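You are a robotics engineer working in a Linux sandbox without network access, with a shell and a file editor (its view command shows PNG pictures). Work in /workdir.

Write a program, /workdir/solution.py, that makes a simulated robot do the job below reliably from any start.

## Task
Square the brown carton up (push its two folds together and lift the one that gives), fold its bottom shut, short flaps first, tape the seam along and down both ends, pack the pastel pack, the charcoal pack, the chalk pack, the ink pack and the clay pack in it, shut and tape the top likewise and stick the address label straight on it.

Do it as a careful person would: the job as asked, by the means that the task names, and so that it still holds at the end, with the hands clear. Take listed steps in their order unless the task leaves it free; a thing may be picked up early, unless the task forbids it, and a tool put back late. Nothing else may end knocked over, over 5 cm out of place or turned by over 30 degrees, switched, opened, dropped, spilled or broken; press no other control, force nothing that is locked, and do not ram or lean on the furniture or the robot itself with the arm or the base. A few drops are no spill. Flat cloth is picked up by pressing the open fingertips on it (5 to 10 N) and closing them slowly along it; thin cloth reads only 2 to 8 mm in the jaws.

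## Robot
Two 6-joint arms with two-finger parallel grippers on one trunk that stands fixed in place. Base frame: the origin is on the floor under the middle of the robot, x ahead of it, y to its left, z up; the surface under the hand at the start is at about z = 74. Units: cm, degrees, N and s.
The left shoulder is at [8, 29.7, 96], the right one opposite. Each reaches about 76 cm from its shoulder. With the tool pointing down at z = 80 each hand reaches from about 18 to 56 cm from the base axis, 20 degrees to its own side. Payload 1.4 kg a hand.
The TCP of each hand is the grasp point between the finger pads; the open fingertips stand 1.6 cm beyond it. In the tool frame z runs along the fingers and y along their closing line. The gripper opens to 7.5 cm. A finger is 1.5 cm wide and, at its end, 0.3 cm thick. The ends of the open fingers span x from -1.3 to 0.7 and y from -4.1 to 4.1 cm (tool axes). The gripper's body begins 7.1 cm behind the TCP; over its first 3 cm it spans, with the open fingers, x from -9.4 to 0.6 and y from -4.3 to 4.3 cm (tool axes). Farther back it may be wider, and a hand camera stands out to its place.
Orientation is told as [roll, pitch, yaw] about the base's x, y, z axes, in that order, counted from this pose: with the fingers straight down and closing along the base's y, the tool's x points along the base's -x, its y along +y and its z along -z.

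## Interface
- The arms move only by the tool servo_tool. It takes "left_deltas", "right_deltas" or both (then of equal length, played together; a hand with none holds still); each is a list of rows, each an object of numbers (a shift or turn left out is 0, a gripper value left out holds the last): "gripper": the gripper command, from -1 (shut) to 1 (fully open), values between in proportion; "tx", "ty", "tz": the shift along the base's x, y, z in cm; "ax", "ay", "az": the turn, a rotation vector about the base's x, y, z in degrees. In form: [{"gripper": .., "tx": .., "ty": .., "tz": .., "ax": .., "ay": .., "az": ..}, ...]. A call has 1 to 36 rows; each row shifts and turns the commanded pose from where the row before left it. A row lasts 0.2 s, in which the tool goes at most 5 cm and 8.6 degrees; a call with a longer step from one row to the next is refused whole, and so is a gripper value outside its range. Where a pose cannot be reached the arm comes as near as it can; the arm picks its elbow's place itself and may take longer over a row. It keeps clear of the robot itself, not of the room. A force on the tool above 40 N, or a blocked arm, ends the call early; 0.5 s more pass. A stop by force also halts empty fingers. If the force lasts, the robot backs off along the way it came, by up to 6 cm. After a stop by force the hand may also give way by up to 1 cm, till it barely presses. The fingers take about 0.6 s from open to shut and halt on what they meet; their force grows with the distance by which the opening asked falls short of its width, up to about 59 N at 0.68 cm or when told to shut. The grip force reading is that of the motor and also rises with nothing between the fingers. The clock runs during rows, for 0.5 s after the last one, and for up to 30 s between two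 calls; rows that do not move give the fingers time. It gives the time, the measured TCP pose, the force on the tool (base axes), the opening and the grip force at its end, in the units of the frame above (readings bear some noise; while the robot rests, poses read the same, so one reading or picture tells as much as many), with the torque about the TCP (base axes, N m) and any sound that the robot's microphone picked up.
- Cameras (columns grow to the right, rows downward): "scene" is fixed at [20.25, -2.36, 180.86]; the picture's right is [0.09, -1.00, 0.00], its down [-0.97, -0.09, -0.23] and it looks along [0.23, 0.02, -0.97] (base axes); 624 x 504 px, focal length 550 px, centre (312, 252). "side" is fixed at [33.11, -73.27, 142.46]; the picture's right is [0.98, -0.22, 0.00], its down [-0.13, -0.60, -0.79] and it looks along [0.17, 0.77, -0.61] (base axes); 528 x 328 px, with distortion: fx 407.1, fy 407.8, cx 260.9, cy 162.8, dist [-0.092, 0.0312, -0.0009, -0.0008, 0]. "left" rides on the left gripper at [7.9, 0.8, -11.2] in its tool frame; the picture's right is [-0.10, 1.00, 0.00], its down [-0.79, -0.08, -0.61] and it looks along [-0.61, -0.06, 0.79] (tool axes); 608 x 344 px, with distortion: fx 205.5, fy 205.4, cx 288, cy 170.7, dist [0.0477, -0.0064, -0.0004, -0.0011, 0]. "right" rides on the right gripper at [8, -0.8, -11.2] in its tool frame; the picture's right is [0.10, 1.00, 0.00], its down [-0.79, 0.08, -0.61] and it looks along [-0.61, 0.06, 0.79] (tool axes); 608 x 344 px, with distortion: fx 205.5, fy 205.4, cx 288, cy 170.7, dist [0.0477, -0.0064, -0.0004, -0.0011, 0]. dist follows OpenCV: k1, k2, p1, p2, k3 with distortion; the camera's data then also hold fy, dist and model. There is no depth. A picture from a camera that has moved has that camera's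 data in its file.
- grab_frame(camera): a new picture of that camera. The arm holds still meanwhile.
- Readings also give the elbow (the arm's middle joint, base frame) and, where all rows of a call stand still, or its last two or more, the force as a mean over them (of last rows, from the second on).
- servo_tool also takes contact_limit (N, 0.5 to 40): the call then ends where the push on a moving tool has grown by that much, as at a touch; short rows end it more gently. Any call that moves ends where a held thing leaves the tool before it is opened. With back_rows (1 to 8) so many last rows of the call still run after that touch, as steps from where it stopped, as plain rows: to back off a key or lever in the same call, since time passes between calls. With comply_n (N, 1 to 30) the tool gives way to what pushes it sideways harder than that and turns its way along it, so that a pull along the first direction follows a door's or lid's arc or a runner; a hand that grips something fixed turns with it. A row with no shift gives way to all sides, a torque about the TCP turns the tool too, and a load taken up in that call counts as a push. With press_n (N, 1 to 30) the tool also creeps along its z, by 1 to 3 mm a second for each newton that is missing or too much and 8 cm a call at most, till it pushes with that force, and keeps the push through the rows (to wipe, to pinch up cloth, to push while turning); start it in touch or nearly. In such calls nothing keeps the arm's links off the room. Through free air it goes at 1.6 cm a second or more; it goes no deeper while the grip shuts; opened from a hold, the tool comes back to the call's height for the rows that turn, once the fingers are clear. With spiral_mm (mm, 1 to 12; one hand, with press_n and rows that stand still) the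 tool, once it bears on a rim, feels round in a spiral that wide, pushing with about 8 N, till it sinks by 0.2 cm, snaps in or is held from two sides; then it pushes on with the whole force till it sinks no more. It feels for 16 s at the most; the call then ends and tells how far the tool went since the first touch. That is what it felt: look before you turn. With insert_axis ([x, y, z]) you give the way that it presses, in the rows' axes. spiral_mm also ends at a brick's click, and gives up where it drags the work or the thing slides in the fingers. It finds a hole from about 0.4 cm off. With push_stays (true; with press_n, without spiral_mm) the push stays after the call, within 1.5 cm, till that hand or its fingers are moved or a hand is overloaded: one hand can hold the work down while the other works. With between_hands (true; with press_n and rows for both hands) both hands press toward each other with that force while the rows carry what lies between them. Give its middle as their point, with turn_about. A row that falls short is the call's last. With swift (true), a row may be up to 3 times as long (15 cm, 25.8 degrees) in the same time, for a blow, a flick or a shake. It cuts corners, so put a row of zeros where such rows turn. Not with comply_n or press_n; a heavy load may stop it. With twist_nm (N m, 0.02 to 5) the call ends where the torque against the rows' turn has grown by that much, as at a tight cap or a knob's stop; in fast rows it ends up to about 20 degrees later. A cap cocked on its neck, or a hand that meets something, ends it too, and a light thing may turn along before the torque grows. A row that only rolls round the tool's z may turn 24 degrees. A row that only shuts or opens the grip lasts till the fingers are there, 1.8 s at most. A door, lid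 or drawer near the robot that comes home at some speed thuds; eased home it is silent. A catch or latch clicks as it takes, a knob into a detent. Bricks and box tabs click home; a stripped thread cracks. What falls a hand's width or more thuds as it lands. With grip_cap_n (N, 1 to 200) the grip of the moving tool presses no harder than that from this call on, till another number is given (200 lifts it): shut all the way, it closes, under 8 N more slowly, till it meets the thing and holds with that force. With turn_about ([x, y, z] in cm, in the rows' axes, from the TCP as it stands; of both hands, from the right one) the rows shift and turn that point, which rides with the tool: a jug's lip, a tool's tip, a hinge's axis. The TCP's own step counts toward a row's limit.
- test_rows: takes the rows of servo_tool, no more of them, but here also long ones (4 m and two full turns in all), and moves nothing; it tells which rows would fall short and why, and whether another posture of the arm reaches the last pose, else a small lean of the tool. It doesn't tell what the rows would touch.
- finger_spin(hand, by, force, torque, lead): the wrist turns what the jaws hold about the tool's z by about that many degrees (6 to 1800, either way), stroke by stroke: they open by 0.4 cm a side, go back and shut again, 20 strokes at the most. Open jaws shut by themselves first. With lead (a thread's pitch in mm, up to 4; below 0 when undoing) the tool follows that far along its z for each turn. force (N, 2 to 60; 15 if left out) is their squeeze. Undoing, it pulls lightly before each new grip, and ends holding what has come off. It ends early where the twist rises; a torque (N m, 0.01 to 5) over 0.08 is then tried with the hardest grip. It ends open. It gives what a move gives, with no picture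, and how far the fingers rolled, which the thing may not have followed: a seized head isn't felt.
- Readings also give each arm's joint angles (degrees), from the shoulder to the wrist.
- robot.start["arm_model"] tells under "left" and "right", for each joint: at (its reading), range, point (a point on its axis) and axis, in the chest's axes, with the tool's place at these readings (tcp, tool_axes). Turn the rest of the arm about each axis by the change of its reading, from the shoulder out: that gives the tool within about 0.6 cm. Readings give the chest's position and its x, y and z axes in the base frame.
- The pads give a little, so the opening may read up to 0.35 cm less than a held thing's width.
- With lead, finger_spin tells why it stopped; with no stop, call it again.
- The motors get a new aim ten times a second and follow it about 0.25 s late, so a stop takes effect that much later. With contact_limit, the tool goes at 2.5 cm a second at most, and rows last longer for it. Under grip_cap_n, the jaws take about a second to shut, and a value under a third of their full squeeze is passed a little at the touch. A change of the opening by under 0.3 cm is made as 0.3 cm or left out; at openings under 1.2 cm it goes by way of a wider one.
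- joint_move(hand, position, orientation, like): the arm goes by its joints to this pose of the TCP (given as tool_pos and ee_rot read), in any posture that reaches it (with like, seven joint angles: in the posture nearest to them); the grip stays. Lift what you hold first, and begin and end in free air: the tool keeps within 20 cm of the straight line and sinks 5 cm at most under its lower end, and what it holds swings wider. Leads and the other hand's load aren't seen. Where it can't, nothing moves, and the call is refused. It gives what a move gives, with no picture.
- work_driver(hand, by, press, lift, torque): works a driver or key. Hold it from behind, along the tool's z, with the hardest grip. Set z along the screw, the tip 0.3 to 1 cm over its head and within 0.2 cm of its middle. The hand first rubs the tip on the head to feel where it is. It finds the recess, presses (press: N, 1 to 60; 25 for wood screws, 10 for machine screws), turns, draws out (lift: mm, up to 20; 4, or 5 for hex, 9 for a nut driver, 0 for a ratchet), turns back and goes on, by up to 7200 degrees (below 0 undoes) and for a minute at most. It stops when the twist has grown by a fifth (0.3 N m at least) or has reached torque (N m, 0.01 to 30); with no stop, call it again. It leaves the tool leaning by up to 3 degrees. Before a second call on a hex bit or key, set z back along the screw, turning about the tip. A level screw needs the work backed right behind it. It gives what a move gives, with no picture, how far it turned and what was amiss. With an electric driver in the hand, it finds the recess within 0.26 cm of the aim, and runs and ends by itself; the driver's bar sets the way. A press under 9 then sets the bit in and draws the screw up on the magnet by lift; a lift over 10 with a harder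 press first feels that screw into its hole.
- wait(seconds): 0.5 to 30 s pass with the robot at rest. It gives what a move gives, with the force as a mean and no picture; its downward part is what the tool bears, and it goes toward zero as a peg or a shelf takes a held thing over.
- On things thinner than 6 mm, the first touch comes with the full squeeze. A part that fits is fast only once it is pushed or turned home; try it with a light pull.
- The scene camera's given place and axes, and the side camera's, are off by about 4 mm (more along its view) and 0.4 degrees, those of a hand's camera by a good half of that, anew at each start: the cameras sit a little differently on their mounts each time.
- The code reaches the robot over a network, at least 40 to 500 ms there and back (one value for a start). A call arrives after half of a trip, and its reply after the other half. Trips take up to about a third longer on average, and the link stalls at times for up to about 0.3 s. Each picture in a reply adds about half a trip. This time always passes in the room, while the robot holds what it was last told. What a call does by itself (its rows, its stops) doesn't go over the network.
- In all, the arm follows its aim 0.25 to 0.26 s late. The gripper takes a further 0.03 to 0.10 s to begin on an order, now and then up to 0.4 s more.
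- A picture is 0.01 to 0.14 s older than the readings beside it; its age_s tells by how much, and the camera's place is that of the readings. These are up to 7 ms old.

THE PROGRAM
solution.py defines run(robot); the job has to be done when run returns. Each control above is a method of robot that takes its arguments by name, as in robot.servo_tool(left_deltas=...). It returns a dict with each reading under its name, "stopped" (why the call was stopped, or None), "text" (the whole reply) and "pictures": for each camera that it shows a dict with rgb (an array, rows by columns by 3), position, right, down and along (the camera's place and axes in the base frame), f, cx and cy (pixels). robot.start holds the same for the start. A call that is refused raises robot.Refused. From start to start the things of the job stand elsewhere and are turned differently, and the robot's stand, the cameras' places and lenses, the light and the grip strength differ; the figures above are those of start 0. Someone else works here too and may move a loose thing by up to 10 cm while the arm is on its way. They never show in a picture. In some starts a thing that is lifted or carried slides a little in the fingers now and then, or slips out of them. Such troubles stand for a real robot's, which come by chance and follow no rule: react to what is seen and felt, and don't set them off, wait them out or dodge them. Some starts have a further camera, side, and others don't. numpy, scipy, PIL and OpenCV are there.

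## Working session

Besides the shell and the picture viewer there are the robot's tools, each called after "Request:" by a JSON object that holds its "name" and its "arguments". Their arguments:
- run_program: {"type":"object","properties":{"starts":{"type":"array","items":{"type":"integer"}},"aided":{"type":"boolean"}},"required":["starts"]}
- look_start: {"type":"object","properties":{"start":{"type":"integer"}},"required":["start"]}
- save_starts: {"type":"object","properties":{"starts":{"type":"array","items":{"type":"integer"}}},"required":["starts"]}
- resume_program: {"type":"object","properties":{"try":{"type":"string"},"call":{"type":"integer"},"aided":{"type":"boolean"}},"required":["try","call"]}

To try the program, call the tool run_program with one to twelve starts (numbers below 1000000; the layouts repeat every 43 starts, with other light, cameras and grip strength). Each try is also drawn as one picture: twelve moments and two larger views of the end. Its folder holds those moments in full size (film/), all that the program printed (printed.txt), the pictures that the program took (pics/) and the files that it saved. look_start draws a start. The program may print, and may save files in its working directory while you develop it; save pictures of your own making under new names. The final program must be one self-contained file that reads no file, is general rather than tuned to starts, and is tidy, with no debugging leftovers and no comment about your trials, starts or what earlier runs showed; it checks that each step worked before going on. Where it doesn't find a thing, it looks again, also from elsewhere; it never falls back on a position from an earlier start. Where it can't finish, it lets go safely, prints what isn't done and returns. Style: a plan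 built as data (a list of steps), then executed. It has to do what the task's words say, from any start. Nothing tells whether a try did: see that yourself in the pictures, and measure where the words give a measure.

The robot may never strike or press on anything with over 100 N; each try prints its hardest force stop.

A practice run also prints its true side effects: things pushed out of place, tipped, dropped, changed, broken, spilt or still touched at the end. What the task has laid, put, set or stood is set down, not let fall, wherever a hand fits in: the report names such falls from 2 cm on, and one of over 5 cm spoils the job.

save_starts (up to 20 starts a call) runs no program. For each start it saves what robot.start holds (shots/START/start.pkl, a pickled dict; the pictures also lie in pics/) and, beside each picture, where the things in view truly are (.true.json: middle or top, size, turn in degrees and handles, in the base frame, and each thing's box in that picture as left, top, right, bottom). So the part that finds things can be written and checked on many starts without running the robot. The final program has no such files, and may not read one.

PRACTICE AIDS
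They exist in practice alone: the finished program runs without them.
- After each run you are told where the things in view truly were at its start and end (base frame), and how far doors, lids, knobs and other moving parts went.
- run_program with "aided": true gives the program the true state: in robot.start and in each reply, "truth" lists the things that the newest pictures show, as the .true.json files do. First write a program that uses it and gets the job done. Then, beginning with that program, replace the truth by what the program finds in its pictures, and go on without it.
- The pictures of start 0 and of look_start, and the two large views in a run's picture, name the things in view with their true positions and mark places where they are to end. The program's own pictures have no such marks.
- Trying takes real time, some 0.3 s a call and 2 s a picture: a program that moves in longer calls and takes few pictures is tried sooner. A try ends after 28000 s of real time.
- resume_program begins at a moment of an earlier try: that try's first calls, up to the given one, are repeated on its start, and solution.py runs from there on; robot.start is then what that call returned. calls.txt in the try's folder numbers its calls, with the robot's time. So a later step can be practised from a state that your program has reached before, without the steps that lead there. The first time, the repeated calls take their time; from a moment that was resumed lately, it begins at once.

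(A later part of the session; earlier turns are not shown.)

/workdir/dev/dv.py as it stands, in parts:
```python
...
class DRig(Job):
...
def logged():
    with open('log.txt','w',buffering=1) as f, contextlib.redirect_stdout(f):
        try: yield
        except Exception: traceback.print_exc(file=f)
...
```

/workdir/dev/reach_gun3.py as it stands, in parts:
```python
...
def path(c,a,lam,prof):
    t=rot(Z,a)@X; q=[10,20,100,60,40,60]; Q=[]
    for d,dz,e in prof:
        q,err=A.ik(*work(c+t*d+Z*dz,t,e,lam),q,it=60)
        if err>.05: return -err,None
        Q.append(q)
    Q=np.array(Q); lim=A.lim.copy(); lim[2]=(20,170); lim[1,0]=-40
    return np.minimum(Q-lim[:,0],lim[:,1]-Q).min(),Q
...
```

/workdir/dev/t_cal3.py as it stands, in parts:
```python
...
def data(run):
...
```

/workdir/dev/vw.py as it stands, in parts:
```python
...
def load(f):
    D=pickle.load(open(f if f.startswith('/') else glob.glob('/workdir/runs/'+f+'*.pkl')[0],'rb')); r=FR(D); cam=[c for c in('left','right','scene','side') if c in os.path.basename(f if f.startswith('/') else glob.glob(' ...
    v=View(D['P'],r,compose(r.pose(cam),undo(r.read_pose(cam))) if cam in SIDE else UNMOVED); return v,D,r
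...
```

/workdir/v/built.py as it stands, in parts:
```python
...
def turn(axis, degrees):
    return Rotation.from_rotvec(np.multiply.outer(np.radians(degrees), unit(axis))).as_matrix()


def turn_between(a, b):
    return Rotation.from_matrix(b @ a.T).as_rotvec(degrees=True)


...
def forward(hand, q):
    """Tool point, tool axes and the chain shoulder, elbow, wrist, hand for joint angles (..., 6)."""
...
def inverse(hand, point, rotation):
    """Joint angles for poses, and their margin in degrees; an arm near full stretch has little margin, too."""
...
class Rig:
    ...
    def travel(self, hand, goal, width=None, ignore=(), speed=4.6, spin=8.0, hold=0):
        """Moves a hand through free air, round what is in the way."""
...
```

```bash
cd /workdir; head -3 runs/118_start7/calls.txt | cut -c1-400; ls runs/118_start7 | head -8 | tr '\n' ' '; grep -h "robot's body" runs/*/log.txt runs/*/printed.txt | cut -c1-60 | sort | uniq -c | head -20; head -30 runs/118_start7/log.txt | cut -c1-170; python3 - <<'E'
import pickle
for i in (7,3,22):
  s=pickle.load(open(f'/workdir/shots/{i}/start.pkl','rb')); print(i,[(k,s[k]) for k in s if 'tool_pos' in k or 'joint' in k or 'chest' in k])
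E
```

```text
1 2.2 s servo_tool
2 3.4 s servo_tool
3 5.2 s servo_tool
calls.txt ck_00.pkl film film.png log.txt p001_s00_scene.pkl p001_s00_scene.png p002_s01_left.pkl       1    !! [1] ["left hand out of reach, approached as far as the
      1    !! [226] ["left hand out of reach, approached as far as t
      1    !! [348] ["right hand out of reach, approached as far as 
      1    !! [60] ["left hand out of reach, approached as far as th
      1    !! [71] ["left hand out of reach, approached as far as th
      1    !! [81] ["left hand out of reach, approached as far as th
      1    !! [841] ["left hand out of reach, approached as far as t
      1    !! [843] ["left hand out of reach, approached as far as t
      1    !! [848] ["left hand out of reach, approached as far as t
      1    !! [857] ["left hand out of reach, approached as far as t
      1 [42] pre l t75.9 p[17.5  1.3 99.1] e[0. 0. 0.] dq[-0.   0.1 
===== 0 look round
   !! [1] ["left hand out of reach, approached as far as the arm can: row 7 (row 7: the arm would meet the robot's body; short by 0.4 cm and 1.0 degrees)"]
TROUBLE [1] Failed survey:214 > park:62 > travel:272 > play:188
Could not look round: the move was stopped: out of reach
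   !! [4] ['left hand out of reach, approached as far as the arm can: row 3 (row 3: joint 4 at its end (1 is at the shoulder); short by 1.4 cm and 6.0 degrees)']
===== 0 look round
[9 t16] seek flat [38.6 -1.7 85.4] err [-0.   0.3 -0.6]
[9 t16] seek label [ 62.7 -21.2  -2.8] err [-0.3  0.4 -0.8]
[9 t16] seek gun [ 32.9 -28.5   1.6] err None
[9 t16] seek pastel [ 33.3  24.3 161.5] err [ 0.4  0.3 -0.5]
[9 t16] seek charcoal [ 49.5  25.  274.4] err [ 0.4  0.5 -0.6]
[9 t16] seek chalk [62.5 28.8 83.6] err [ 0.2  0.1 -0.4]
[9 t16] seek ink [41.7 36.1 61.3] err [0.3 0.3 0.3]
[9 t16] seek clay [61.6 14.8 64.7] err [ 0.1  0.1 -0.3]
[9 t16] work [40.5  0. ] 22.8 
CHECKPOINT 00 call 9 t 16.8
===== 1 learn where the left hand is
[26 t54] errors [-0.4 -0.5 -0.8 -1.9 -0.9  1.3 -0.7 -0.3  0. ] 31.3 
[27 t54] seek flat [38.5 -1.6 84.7] err [-0.1  0.4 -1.3]
TROUBLE [27] Failed calibrate:196
Could not learn where the left hand is: the left hand's pictures do not agree with the scene camera's
===== 1 learn where the left hand is
[46 t93] errors [-0.5 -0.6 -0.6 -1.6 -1.   1.2 -0.5 -0.3 -0. ] 33.5 
[47 t93] seek flat [38.5 -1.7 85.2] err [-0.   0.3 -0.8]
TROUBLE [47] Failed calibrate:196
the left hand's pictures do not agree with the scene camera's
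7 [('left_tool_pos', [31.54, 23.73, 95.69]), ('left_joint angles', [11.5, 7.3, 0.0, 102.1, 70.3, 89.5, 11.4]), ('right_tool_pos', [26.92, -3.72, 97.93]), ('right_joint angles', [46.2, 20.5, 0.0, 80.4, 78.9, 90.2, 45.3]), ('chest position', [-0.01, -0.0, 95.99]), ('chest axes', [[1.0, 0.0, 0.0], [0.0, 1.0, 0.0], [0.0, 0.0, 1.0]])]
3 [('left_tool_pos', [29.63, 31.19, 99.88]), ('left_joint angles', [-1.8, 1.6, 0.0, 98.7, 79.4, 90.8, -2.8]), ('right_tool_pos', [26.88, -2.62, 99.15]), ('right_joint angles', [47.1, 22.6, 0.0, 74.8, 82.4, 89.3, 46.2]), ('chest position', [0.0, 0.01, 96.0]), ('chest axes', [[1.0, 0.0, 0.0], [0.0, 1.0, 0.0], [0.0, 0.0, 1.0]])]
22 [('left_tool_pos', [30.78, 24.6, 98.45]), ('left_joint angles', [10.2, 5.0, 0.0, 98.3, 76.3, 89.3, 10.0]), ('right_tool_pos', [29.64, -40.15, 95.18]), ('right_joint angles', [-19.8, 7.0, 0.0, 103.8, 70.2, 90.4, -19.2]), ('chest position', [-0.0, -0.01, 96.01]), ('chest axes', [[1.0, 0.0004, 0.0], [-0.0004, 1.0, 0.0], [0.0, 0.0, 1.0]])]
```

View /workdir/runs/118_start22/film.png

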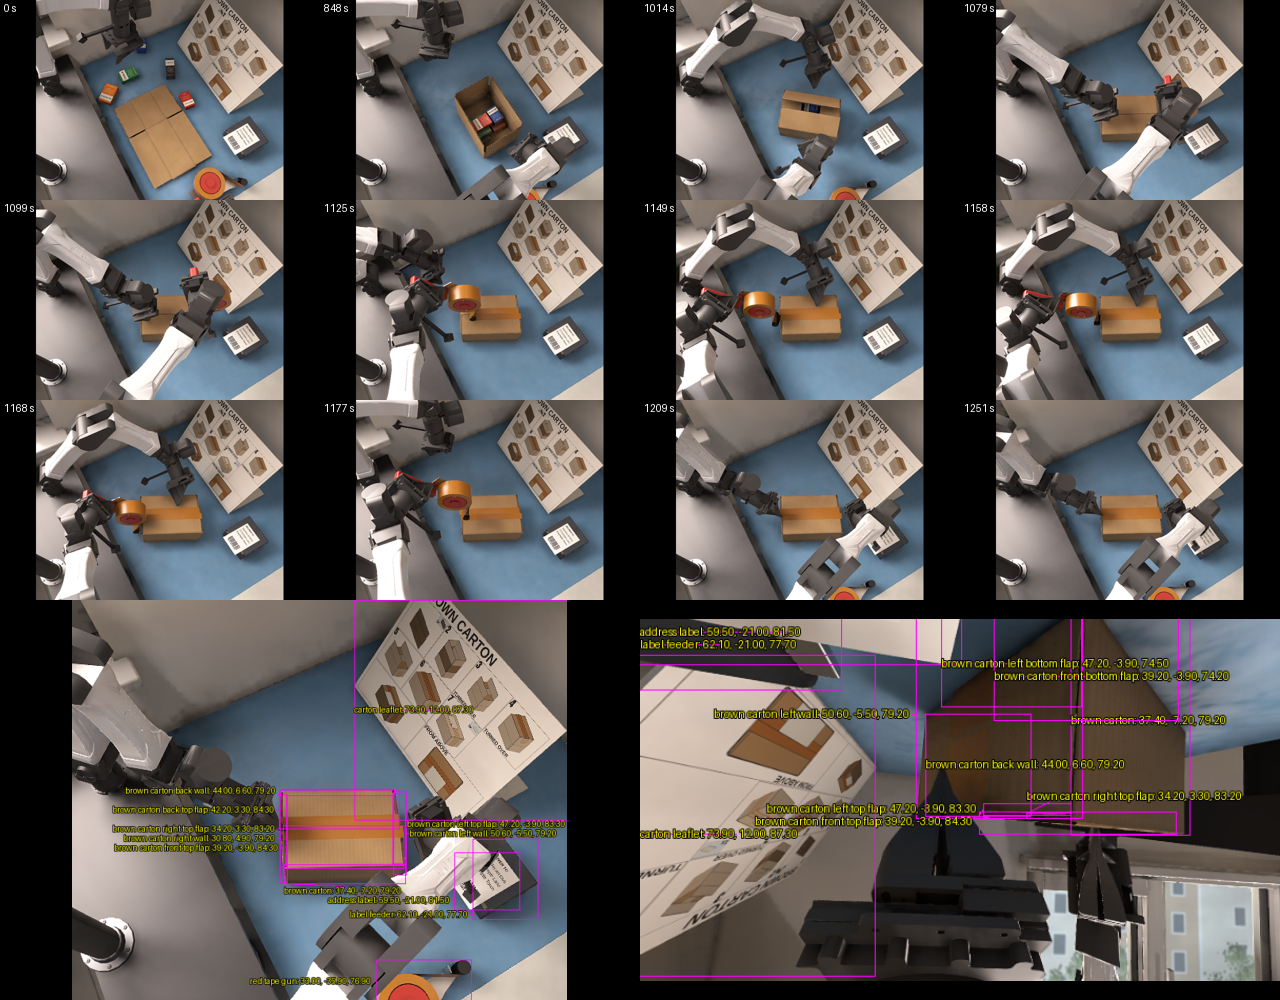

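```bash
cd /workdir; cat > solution.py <<'E'
import sys; sys.path.insert(0,'/workdir/dev'); from dv import *
import re
def rows_of(start,path):
    out=[];last=start
    for p in path:
        out.append(dict(zip(("tx","ty","tz","ax","ay","az"),np.r_[p[0]-last[0],turn_between(last[1],p[1])].round(4).tolist()))); last=p
    return out
def run(robot):
  with logged():
    g=DRig(robot); g.solids.pop('things'); g.travel('right',(V(25,-50,99),turn(Z,-60)@DOWN)); g.travel('left',(V(32,22,96),turn(Z,0)@DOWN),width=0,hold=2)
    rng=np.random.default_rng(1); q0=inverse('left',*g.asked['left'])[0]; data=[]
    while len(data)<500:
        q1=rng.uniform((-30,-60,60,-85,10,-115),(110,60,172,85,170,115)); p,R,_=forward('left',q1)
        if not(5<p[0]<32 and -8<p[1]<40 and 74<p[2]<104 and R[2,2]<-0.3): continue
        Q=q0+np.linspace(0,1,31)[1:,None]*(q1-q0); P,RR,_=forward('left',Q)
        if inverse('left',P,RR)[1].min()<1 or abs(inverse('left',P,RR)[0]-Q).max()>1: continue
        try: r=robot.test_rows(left_deltas=rows_of(g.asked['left'],list(zip(P,RR))))
        except robot.Refused as e: print('refused',e); continue
        if len(data)<6: print(r['text'][:500])
        data.append((Q,r['text']))
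    pickle.dump(data,open('body.pkl','wb'))
E
```

```text
(no output)
```

Request:
{"name": "run_program", "arguments": {"starts": [22]}}

```text
start 22: the program ran to its end; ended at 106 s after 502 calls; force stops 0; side effects: none; picture: runs/119_start22/film.png
truly, at the start (base frame, cm): brown carton middle [35.5, 5.5, 74.2], turned -90.0 degrees; pastel pack middle [24.1, 23.5, 75.2], turned 131.0 degrees; brown carton inside top [31.0, 5.5, 81.8], turned -90.0 degrees; charcoal pack middle [53.8, 21.8, 75.1], turned -26.0 degrees; chalk pack middle [35.7, 27.8, 75.4], turned 88.0 degrees; ink pack middle [48.2, 38.8, 76.0], turned 148.0 degrees; clay pack middle [52.0, 4.6, 75.2], turned 174.0 degrees; address label middle [59.5, -21.0, 81.5], turned -90.0 degrees; red tape gun middle [37.4, -29.6, 76.9], turned 2.0 degrees; yellow t-shirt middle [43.1, -52.8, 77.2], its own corners (two of the hem, then the upper outer ends) [[43.9, -64.4, 74.2], [46.4, -50.5, 74.1], [38.4, -51.8, 74.1], [45.9, -56.8, 76.3]], the middle of its top edge [42.1, -60.8, 77.8], 20% lying open; brown carton left bottom flap middle [27.0, 9.0, 74.8], turned to 0.0 degrees (shut 90.0, open 0.0); brown carton left wall middle [35.5, 9.0, 74.8], turned to 2.0 degrees (shut 90.0, open 0.0); brown carton front bottom flap middle [26.6, 5.5, 74.2], turned to 0.0 degrees (shut 90.0, open 0.0); brown carton left top flap middle [44.0, 9.0, 74.8], turned to 0.0 degrees (shut 90.0, open 0.0); brown carton front top flap middle [44.4, 5.5, 74.2], turned to 0.0 degrees (shut 90.0, open 0.0); brown carton right bottom flap middle [27.0, -13.0, 74.4], turned to -0.0 degrees (shut 90.0, open 0.0)
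truly, at the end (base frame, cm): brown carton middle [35.5, 5.5, 74.2], turned -90.0 degrees; pastel pack middle [24.1, 23.5, 75.2], turned 131.0 degrees; brown carton inside top [31.0, 5.5, 81.8], turned -90.0 degrees; charcoal pack middle [53.8, 21.8, 75.1], turned -26.0 degrees; chalk pack middle [35.7, 27.8, 75.4], turned 88.0 degrees; ink pack middle [48.2, 38.8, 76.0], turned 148.0 degrees; clay pack middle [52.0, 4.6, 75.2], turned 174.0 degrees; address label middle [59.5, -21.0, 81.5], turned -90.0 degrees; brown carton left wall middle [35.5, 9.0, 74.8], turned to 2.0 degrees (shut 90.0, open 0.0); brown carton left bottom flap middle [27.0, 9.0, 74.8], turned to 0.0 degrees (shut 90.0, open 0.0); brown carton left top flap middle [44.0, 9.0, 74.8], turned to 0.0 degrees (shut 90.0, open 0.0); brown carton front bottom flap middle [26.6, 5.5, 74.2], turned to 0.0 degrees (shut 90.0, open 0.0); yellow t-shirt middle [43.1, -52.8, 77.2], its own corners (two of the hem, then the upper outer ends) [[43.9, -64.4, 74.2], [46.4, -50.5, 74.1], [38.4, -51.8, 74.1], [45.9, -56.8, 76.3]], the middle of its top edge [42.1, -60.8, 77.8], 20% lying open; brown carton front top flap middle [44.4, 5.5, 74.2], turned to 0.0 degrees (shut 90.0, open 0.0); red tape gun middle [37.4, -29.6, 76.9], turned 2.0 degrees; brown carton back wall middle [35.5, -9.5, 75.1], turned to 178.0 degrees (shut 90.0, open 0.0)
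truly, parts that move: brown carton left bottom flap turns from 90 (shut) to 0 (open) degrees: 0 at the start, 0 to 0 on the way, 0 at the end; brown carton left wall turns from 90 (shut) to 0 (open) degrees: 2 at the start, 2 to 2 on the way, 2 at the end; brown carton front bottom flap turns from 90 (shut) to 0 (open) degrees: 0 at the start, 0 to 0 on the way, 0 at the end; brown carton left top flap turns from 90 (shut) to 0 (open) degrees: 0 at the start, 0 to 0 on the way, 0 at the end; brown carton front top flap turns from 90 (shut) to 0 (open) degrees: 0 at the start, 0 to 0 on the way, 0 at the end; brown carton right bottom flap turns from 90 (shut) to 0 (open) degrees: -0 at the start, -0 to -0 on the way, -0 at the end; brown carton back bottom flap turns from 90 (shut) to 0 (open) degrees: 0 at the start, 0 to 0 on the way, 0 at the end; brown carton back wall turns from 90 (shut) to 0 (open) degrees: 178 at the start, 178 to 178 on the way, 178 at the end
```

```bash
cd /workdir; wc -l parts/*; ls runs | tail -20
```

```text
    94 parts/p0_head.py
   273 parts/p1_motion.py
   148 parts/p2_sight.py
   197 parts/p3_things.py
   222 parts/p4_job.py
   225 parts/p5_square.py
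   292 parts/p6_flaps.py
   252 parts/p7_tape.py
   187 parts/p8_packs.py
   160 parts/p9_plan.py
  2050 total
108_start39
108_start5
109_start10
110_start10
111_start10
112_start10
113_start10
114_start10
115_start10
116_start10
117_start10
118_start1
118_start11
118_start13
118_start2
118_start22
118_start3
118_start30
118_start7
119_start22
```

```bash
cd /workdir; cat parts/p0*; cat parts/p1*
```

```text
"""Squares up, tapes, packs, shuts and labels the brown carton.

Lengths are in cm, angles in degrees and forces in N, in the robot's base frame.
A pose is a pair (point, rotation matrix).
"""
import cv2
import numpy as np
from scipy.ndimage import distance_transform_edt, map_coordinates
from scipy.optimize import least_squares, minimize
from scipy.spatial.transform import Rotation

X, Y, Z = np.eye(3)
DOWN = np.diag([-1.0, 1.0, -1.0])
SIDE = {"left": 1, "right": -1}
UNMOVED = (np.zeros(3), np.eye(3))
TABLE = 74.0


class Failed(Exception):
    """A step did not work. It tells how many steps back the work has to be taken up again."""

    def __init__(self, words, back=0):
        super().__init__(words)
        self.back = back


def vec(*values):
    return np.array(values, float)


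def norm(v):
    return np.linalg.norm(v, axis=-1)


def unit(v):
    return v / norm(v)[..., None]


def sin(degrees):
    return np.sin(np.radians(degrees))


def cos(degrees):
    return np.cos(np.radians(degrees))


def heading(v):
    return np.degrees(np.arctan2(v[..., 1], v[..., 0]))


def wrap(degrees, period=360):
    return (degrees + period / 2) % period - period / 2


def turn(axis, degrees):
    return Rotation.from_rotvec(np.multiply.outer(np.radians(degrees), unit(axis))).as_matrix()


def turn_between(a, b):
    return Rotation.from_matrix(b @ a.T).as_rotvec(degrees=True)


def frame(z, x):
    """The rotation whose z axis is z and whose x axis is nearest to x."""
    z = unit(z)
    y = unit(np.cross(z, x))
    return np.stack([np.cross(y, z), y, z], -1)


def at_height(point, z):
    return vec(point[0], point[1], z)


def shifted(pose, by):
    return pose[0] + by, pose[1]


def backed(pose, by):
    """The pose drawn back along its fingers."""
    return pose[0] - by * pose[1][:, 2], pose[1]


def compose(outer, inner):
    return outer[0] + outer[1] @ inner[0], outer[1] @ inner[1]


def undo(pose):
    return -pose[0] @ pose[1], pose[1].T


def placing(spot, point, rotation):
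    """The pose that puts a spot given in tool axes on a point."""
    return point - rotation @ spot, rotation


# ---------------------------------------------------------------- the arms

UPPER_ARM, FOREARM, WRIST, HAND, HAND_OFFSET, ELBOW_KINK = 26.4, 25.22, 7.4, 16.63, 4.4, 13.76
JOINT_LOW, JOINT_HIGH = vec(-148, -88, 27, -88, 2, -118), vec(173, 118, 175, 88, 178, 118)
JOINT_STIFFNESS = vec(80, 80, 80, 10, 10, 10) * 100
OPEN, NO_LOAD = 7.5, np.zeros((0, 4))


def arm_base(hand):
    return vec(6, 30 * SIDE[hand], 96)


def forward(hand, q):
    """Tool point, tool axes and the chain shoulder, elbow, wrist, hand for joint angles (..., 6)."""
    s = SIDE[hand]
    q1, q2, q3, q4, q5, q6 = (q[..., i, None] for i in range(6))
    out = cos(q1) * X - s * sin(q1) * Y
    side = np.cross(Z, out)
    shoulder = arm_base(hand) + 2 * out
    elbow = shoulder + UPPER_ARM * (sin(q2) * out + cos(q2) * Z)
    wrist = elbow + FOREARM * (sin(q2 + q3 - ELBOW_KINK) * out + cos(q2 + q3 - ELBOW_KINK) * Z)
    link = sin(q2 + q3 + q4) * out + cos(q2 + q3 + q4) * Z
    root = wrist + WRIST * link
    z = sin(q5) * link - s * cos(q5) * side
    across = sin(q5) * side + s * cos(q5) * link
    y = cos(q6) * across - s * sin(q6) * np.cross(z, across)
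    x = np.cross(y, z)
    return root + HAND * z + HAND_OFFSET * x, np.stack([x, y, z], -1), (shoulder, elbow, wrist, root)


def inverse(hand, point, rotation):
    """Joint angles for poses, and their margin in degrees; an arm near full stretch has little margin, too."""
    s = SIDE[hand]
    x, y, z = (rotation[..., i] for i in range(3))
    d = point - HAND * z - HAND_OFFSET * x - arm_base(hand)
    out = unit(d * (1, 1, 0))
    side = np.cross(Z, out)
    swing = np.degrees(np.arcsin(np.clip((z * side).sum(-1), -1, 1)))
    pitch = np.degrees(np.arctan2(-z[..., 2], (z * out).sum(-1)))
    link = cos(pitch)[..., None] * out - sin(pitch)[..., None] * Z
    u, v = (d * out).sum(-1) - 2 - WRIST * cos(pitch), d[..., 2] + WRIST * sin(pitch)
    span = np.hypot(u, v)
    bend = np.degrees(np.arccos(np.clip((span ** 2 - UPPER_ARM ** 2 - FOREARM ** 2) / (2 * UPPER_ARM * FOREARM), -1, cos(14.5))))
    q2 = np.degrees(np.arctan2(u, v) - np.arctan2(FOREARM * sin(bend), UPPER_ARM + FOREARM * cos(bend)))
    q3 = bend + ELBOW_KINK
    across = cos(swing)[..., None] * side - sin(swing)[..., None] * link
    roll = np.degrees(np.arctan2((np.cross(across, y) * z).sum(-1), (across * y).sum(-1)))
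    q = np.stack([-s * heading(d), q2, q3, pitch - q2 - q3 + 90, 90 + s * swing, -s * roll], -1)
    slack = UPPER_ARM + FOREARM - span
    return q, np.minimum(np.minimum(q - JOINT_LOW, JOINT_HIGH - q).min(-1), 2.5 * (slack - 0.4))


def stacked(poses):
    return np.array([pose[0] for pose in poses]), np.array([pose[1] for pose in poses])


def truly(hand, q, errors):
    """The pose of an arm that reads these joint angles, given the errors of its six joints and of its place."""
    return shifted(forward(hand, q + errors[:6]), errors[6:])


def commands(hand, poses, errors):
    """What to ask of an arm with these errors; at a joint's limit, the tool's turn gives way."""
    points, rotations = stacked(poses)
    for _ in range(3):
        q = np.clip(inverse(hand, points - errors[6:], rotations)[0] - errors[:6], JOINT_LOW + 1, JOINT_HIGH - 1)
        rotations = truly(hand, q, errors)[1]
    return list(zip(*forward(hand, q)[:2]))


def pushing(hand, pose, spot, force):
    """The aim with which the soft joints bring a spot of the tool to bear with this force at this pose."""
    q = inverse(hand, *pose)[0]
    point, rotation, _ = forward(hand, q + np.vstack([np.zeros(6), 0.01 * np.eye(6)]))
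    spots = point + rotation @ spot
    torque = (spots[1:] - spots[0]) @ force / np.radians(0.01)
    return forward(hand, np.clip(q + np.degrees(torque / JOINT_STIFFNESS), JOINT_LOW + 1, JOINT_HIGH - 1))[:2]


def bearing(hand, spot, point, rotation, force):
    """The aim with which a spot of the tool bears on a point with this force."""
    return pushing(hand, placing(spot, point, rotation), spot, force)


def hand_balls(width):
    """Balls (x, y, z, radius) in tool axes that fill the gripper and its camera."""
    finger = [(-0.3, 0.2, 1.0, 0.6), (-0.6, 0.3, -0.8, 1.0), (-2.2, 0.3, -1.0, 0.7), (-0.8, 0.7, -3.2, 1.3),
              (-3.8, 0.5, -3.4, 1.2), (-1.0, 0.9, -5.8, 1.5), (-4.0, 0.8, -5.8, 1.5), (-6.6, 0.6, -6.0, 1.3)]
    balls = [(x, s * (y + width / 2), z, r) for x, y, z, r in finger for s in (-1, 1)]
    balls += [(x, y, -8.8, 1.8) for x in (-1.2, -4.4, -7.6) for y in (-3, 0, 3)]
    balls += [(-4.4, 0, -12.5, 3.3), (1.5, 0, -12, 1.0), (4.5, 0, -12, 1.0), (8.5, 0, -12.2, 2.0)]
    return np.array(balls)


def arm_balls(hand, q, balls):
    """Centres (..., n, 3) and radii (n) of the balls of a whole arm."""
    point, rotation, (shoulder, elbow, wrist, root) = forward(hand, q)
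    motor = root + 5.2 * np.cross(unit(root - wrist), unit(np.cross(Z, wrist - arm_base(hand))))
    links = [elbow + f * (wrist - elbow) for f in (0, 0.25, 0.5, 0.75, 1)] + [root, motor, (shoulder + elbow) / 2]
    tool = point[..., None, :] + balls[:, :3] @ np.swapaxes(rotation, -1, -2)
    return np.concatenate([np.stack(links, -2), tool], -2), np.r_[5, 4, 3.6, 3.6, 4, 4, 3.4, 4.5, balls[:, 3]]


def block(centre, half, rotation=np.eye(3)):
    return vec(*centre), rotation, vec(*half)


def block_distance(solid, points):
    centre, rotation, half = solid
    d = np.abs((points - centre) @ rotation) - half
    return norm(np.maximum(d, 0)) + np.minimum(d.max(-1), 0)


def part_way(a, b, share):
    return a[0] + share * (b[0] - a[0]), Rotation.from_rotvec(share * turn_between(a[1], b[1]), degrees=True).as_matrix() @ a[1]


class Rig:
    """Moves the arms, and knows what they must keep clear of."""

    def __init__(self, robot):
        self.robot, self.reading, self.sounds = robot, robot.start, ""
        self.errors = dict.fromkeys(SIDE, np.zeros(9))
        self.aim, self.asked = ({hand: self.read_pose(hand) for hand in SIDE} for _ in range(2))
        self.held, self.load = dict.fromkeys(SIDE), dict.fromkeys(SIDE, NO_LOAD)
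        self.solids = {"table": block((80, 0, TABLE - 5), (70, 120, 5)), "mount": block((-5, 0, 86), (20, 45, 3)),
                       "mast": block((-4, 0, 130), (3, 3, 45))}
        self.random = np.random.default_rng(0)

    def read_pose(self, hand):
        rotation = Rotation.from_euler("xyz", self.reading[hand + "_ee_rot"], degrees=True).as_matrix()
        return vec(*self.reading[hand + "_tool_pos"]), rotation @ DOWN

    def corrected(self, hand, pose):
        return truly(hand, inverse(hand, *pose)[0], self.errors[hand])

    def pose(self, hand):
        return self.corrected(hand, self.read_pose(hand))

    def spot(self, hand, spot):
        point, rotation = self.pose(hand)
        return point + rotation @ spot

    def width(self, hand):
        return self.reading[hand + "_width"]

    def force(self, hand):
        return vec(*self.reading[hand + "_force"])

    def hold(self, hand, name, balls=NO_LOAD):
        """Keeps what a hand carries, and its bulk as balls in tool axes."""
        self.held[hand], self.load[hand] = name, balls

    def call(self, control, **arguments):
        reply = getattr(self.robot, control)(**arguments)
        self.sounds += "".join(line for line in reply["text"].splitlines() if "heard" in line)
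        if "left_tool_pos" in reply:
            self.reading = reply
        return reply

    def wait(self, seconds):
        self.call("wait", seconds=seconds)

    def play(self, paths, widths=None, hold=0, may_stop=False, **options):
        """Runs the hands through lists of poses, a row each. Where they may stop, it tells why they did."""
        count = max(len(path) for path in paths.values()) + hold
        paths = {hand: path + path[-1:] * (count - len(path)) for hand, path in paths.items()}
        for first in range(0, count, 36):
            deltas = {}
            for hand, path in paths.items():
                rows = deltas[hand + "_deltas"] = []
                for pose in commands(hand, path[first:first + 36], self.errors[hand]):
                    shift, spin = pose[0] - self.asked[hand][0], turn_between(self.asked[hand][1], pose[1])
                    share = 1 / max(1, norm(shift) / 4.95, norm(spin) / 8.5)
                    rows.append(dict(zip(("tx", "ty", "tz", "ax", "ay", "az"), (share * np.r_[shift, spin]).round(4).tolist())))
                    self.asked[hand] = part_way(self.asked[hand], pose, share)
                self.aim[hand] = path[-1]
                if first == 0 and hand in (widths or {}):
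                    rows[0]["gripper"] = float(np.clip(2 * widths[hand] / OPEN - 1, -1, 1))
            reply = self.call("servo_tool", **deltas, **options)
            stop = reply["stopped"] or ("out of reach" if "out of reach" in reply["text"] else None)
            if stop:
                for hand in paths:
                    self.aim[hand], self.asked[hand] = self.pose(hand), self.read_pose(hand)
                if may_stop:
                    return stop
                raise Failed(f"the move was stopped: {stop}")
        return None

    def follow(self, ways, speed=3.0, spin=7.0, **options):
        """Moves the hands together on straight lines through lists of poses."""
        paths = {hand: [self.aim[hand]] for hand in ways}
        for goals in zip(*ways.values()):
            count = 1
            for hand, goal in zip(ways, goals):
                last = paths[hand][-1]
                joints = np.abs(inverse(hand, *goal)[0] - inverse(hand, *last)[0]).max()
                count = max(count, norm(goal[0] - last[0]) / speed, norm(turn_between(last[1], goal[1])) / spin, joints / 9)
            for hand, goal in zip(ways, goals):
                last = paths[hand][-1]
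                paths[hand] += [part_way(last, goal, share) for share in np.linspace(0, 1, int(count + 1.9999))[1:]]
        return self.play({hand: path[1:] for hand, path in paths.items()}, **options)

    def line(self, hand, *poses, width=None, **options):
        return self.follow({hand: poses}, widths=None if width is None else {hand: width}, **options)

    def shift(self, hand, by, **options):
        return self.line(hand, shifted(self.aim[hand], by), **options)

    def grip(self, hand, width, **options):
        if self.line(hand, self.aim[hand], width=width, hold=3, may_stop=True, **options):
            self.wait(0.5)

    def settle(self, hand, point, within=0.2, tries=2):
        """Takes out what friction and load leave between the tool and a point."""
        for _ in range(tries):
            error = point - self.pose(hand)[0]
            if norm(error) > within:
                self.shift(hand, error, hold=1)

    def clearance(self, hand, q, width=None, ignore=(), other=True):
        """The least gap between an arm, with its load, and the solids and the other arm."""
        balls = np.vstack([hand_balls(self.width(hand) if width is None else width), self.load[hand]])
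        centres, radii = arm_balls(hand, q, balls)
        gaps = [(block_distance(solid, centres) - radii).min(-1) for name, solid in self.solids.items()
                if not name.startswith(ignore)]
        if other:
            far = "right" if hand == "left" else "left"
            balls = np.vstack([hand_balls(self.width(far)), self.load[far]])
            others, sizes = arm_balls(far, inverse(far, *self.pose(far))[0], balls)
            squares = (centres ** 2).sum(-1)[..., None] + (others ** 2).sum(-1) - 2 * centres @ others.T
            gaps.append((np.sqrt(np.maximum(squares, 0)) - radii[:, None] - sizes).min((-1, -2)) - 1)
        return np.min(gaps, 0)

    def route(self, hand, goal, width, ignore):
        """Joint angles through which an arm gets to a pose with room to spare."""
        (start, _), (end, margin) = inverse(hand, *self.aim[hand]), inverse(hand, *goal)
        if margin < 0:
            raise Failed(f"the {hand} arm cannot reach {goal[0].round()}")
        ends = self.clearance(hand, np.array([start, end]), width, ignore)
        f = np.linspace(0, 1, 25)
        wanted = np.minimum(3, np.minimum(ends[0] - 0.3 + 8 * f, ends[1] - 0.3 + 8 * (1 - f)))
        mix = np.array([np.interp(f, (0, 1 / 3, 2 / 3, 1), row) for row in np.eye(4)]).T
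        best, cost, spread = start + np.linspace(0, 1, 4)[:, None] * (end - start), np.inf, 0
        for spread in (0, 15, 25, 25, 15, 30, 10, 20, 10, 30, 10, 5):
            ways = best + np.zeros((60 if spread else 1, 1, 1))
            ways[:, 1:3] += spread * self.random.normal(size=(len(ways), 1, 6)) * (0.7, 1, 1, 1, 1, 0.5)
            ways[:, 1:3] += spread * self.random.normal(size=(len(ways), 2, 6)) * 0.4
            ways[:, 1:3] = np.clip(ways[:, 1:3], JOINT_LOW + (5, 60, 32, 2, 8, 0), JOINT_HIGH - (5, 5, 4, 2, 8, 0))
            lack = np.maximum(wanted - self.clearance(hand, mix @ ways, width, ignore), 0).max(-1)
            costs = 400 * lack + np.abs(np.diff(ways, axis=1)).max(-1).sum(-1)
            if costs.min() < cost:
                best, cost, short = ways[costs.argmin()], costs.min(), lack[costs.argmin()]
            if short < 0.2:
                break
        if short > 2:
            raise Failed(f"the {hand} arm finds no free way to {goal[0].round()}")
        return best

    def travel(self, hand, goal, width=None, ignore=(), speed=4.6, spin=8.0, hold=0):
        """Moves a hand through free air, round what is in the way."""
        way = self.route(hand, goal, None if width is None else max(width, self.width(hand)), ignore)
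        f = np.linspace(0, 3, 241)
        q = np.array([np.interp(f, range(4), joint) for joint in way.T]).T
        points, rotations, _ = forward(hand, q)
        spins = Rotation.from_matrix(rotations[1:] @ np.swapaxes(rotations[:-1], 1, 2)).magnitude()
        rows = np.max([norm(np.diff(points, axis=0)) / speed, np.degrees(spins) / spin, np.abs(np.diff(q, axis=0)).max(1) / 10], 0)
        rows = np.r_[0, np.cumsum(rows * np.interp(f[1:], (0, 0.3, 2.6, 3), (1.6, 1, 1, 1.8)) + 1e-6)]
        marks = np.interp(np.linspace(0, rows[-1], int(rows[-1]) + 2)[1:], rows, f)
        points, rotations, _ = forward(hand, np.array([np.interp(marks, range(4), joint) for joint in way.T]).T)
        self.play({hand: list(zip(points, rotations))}, None if width is None else {hand: width}, hold)
```

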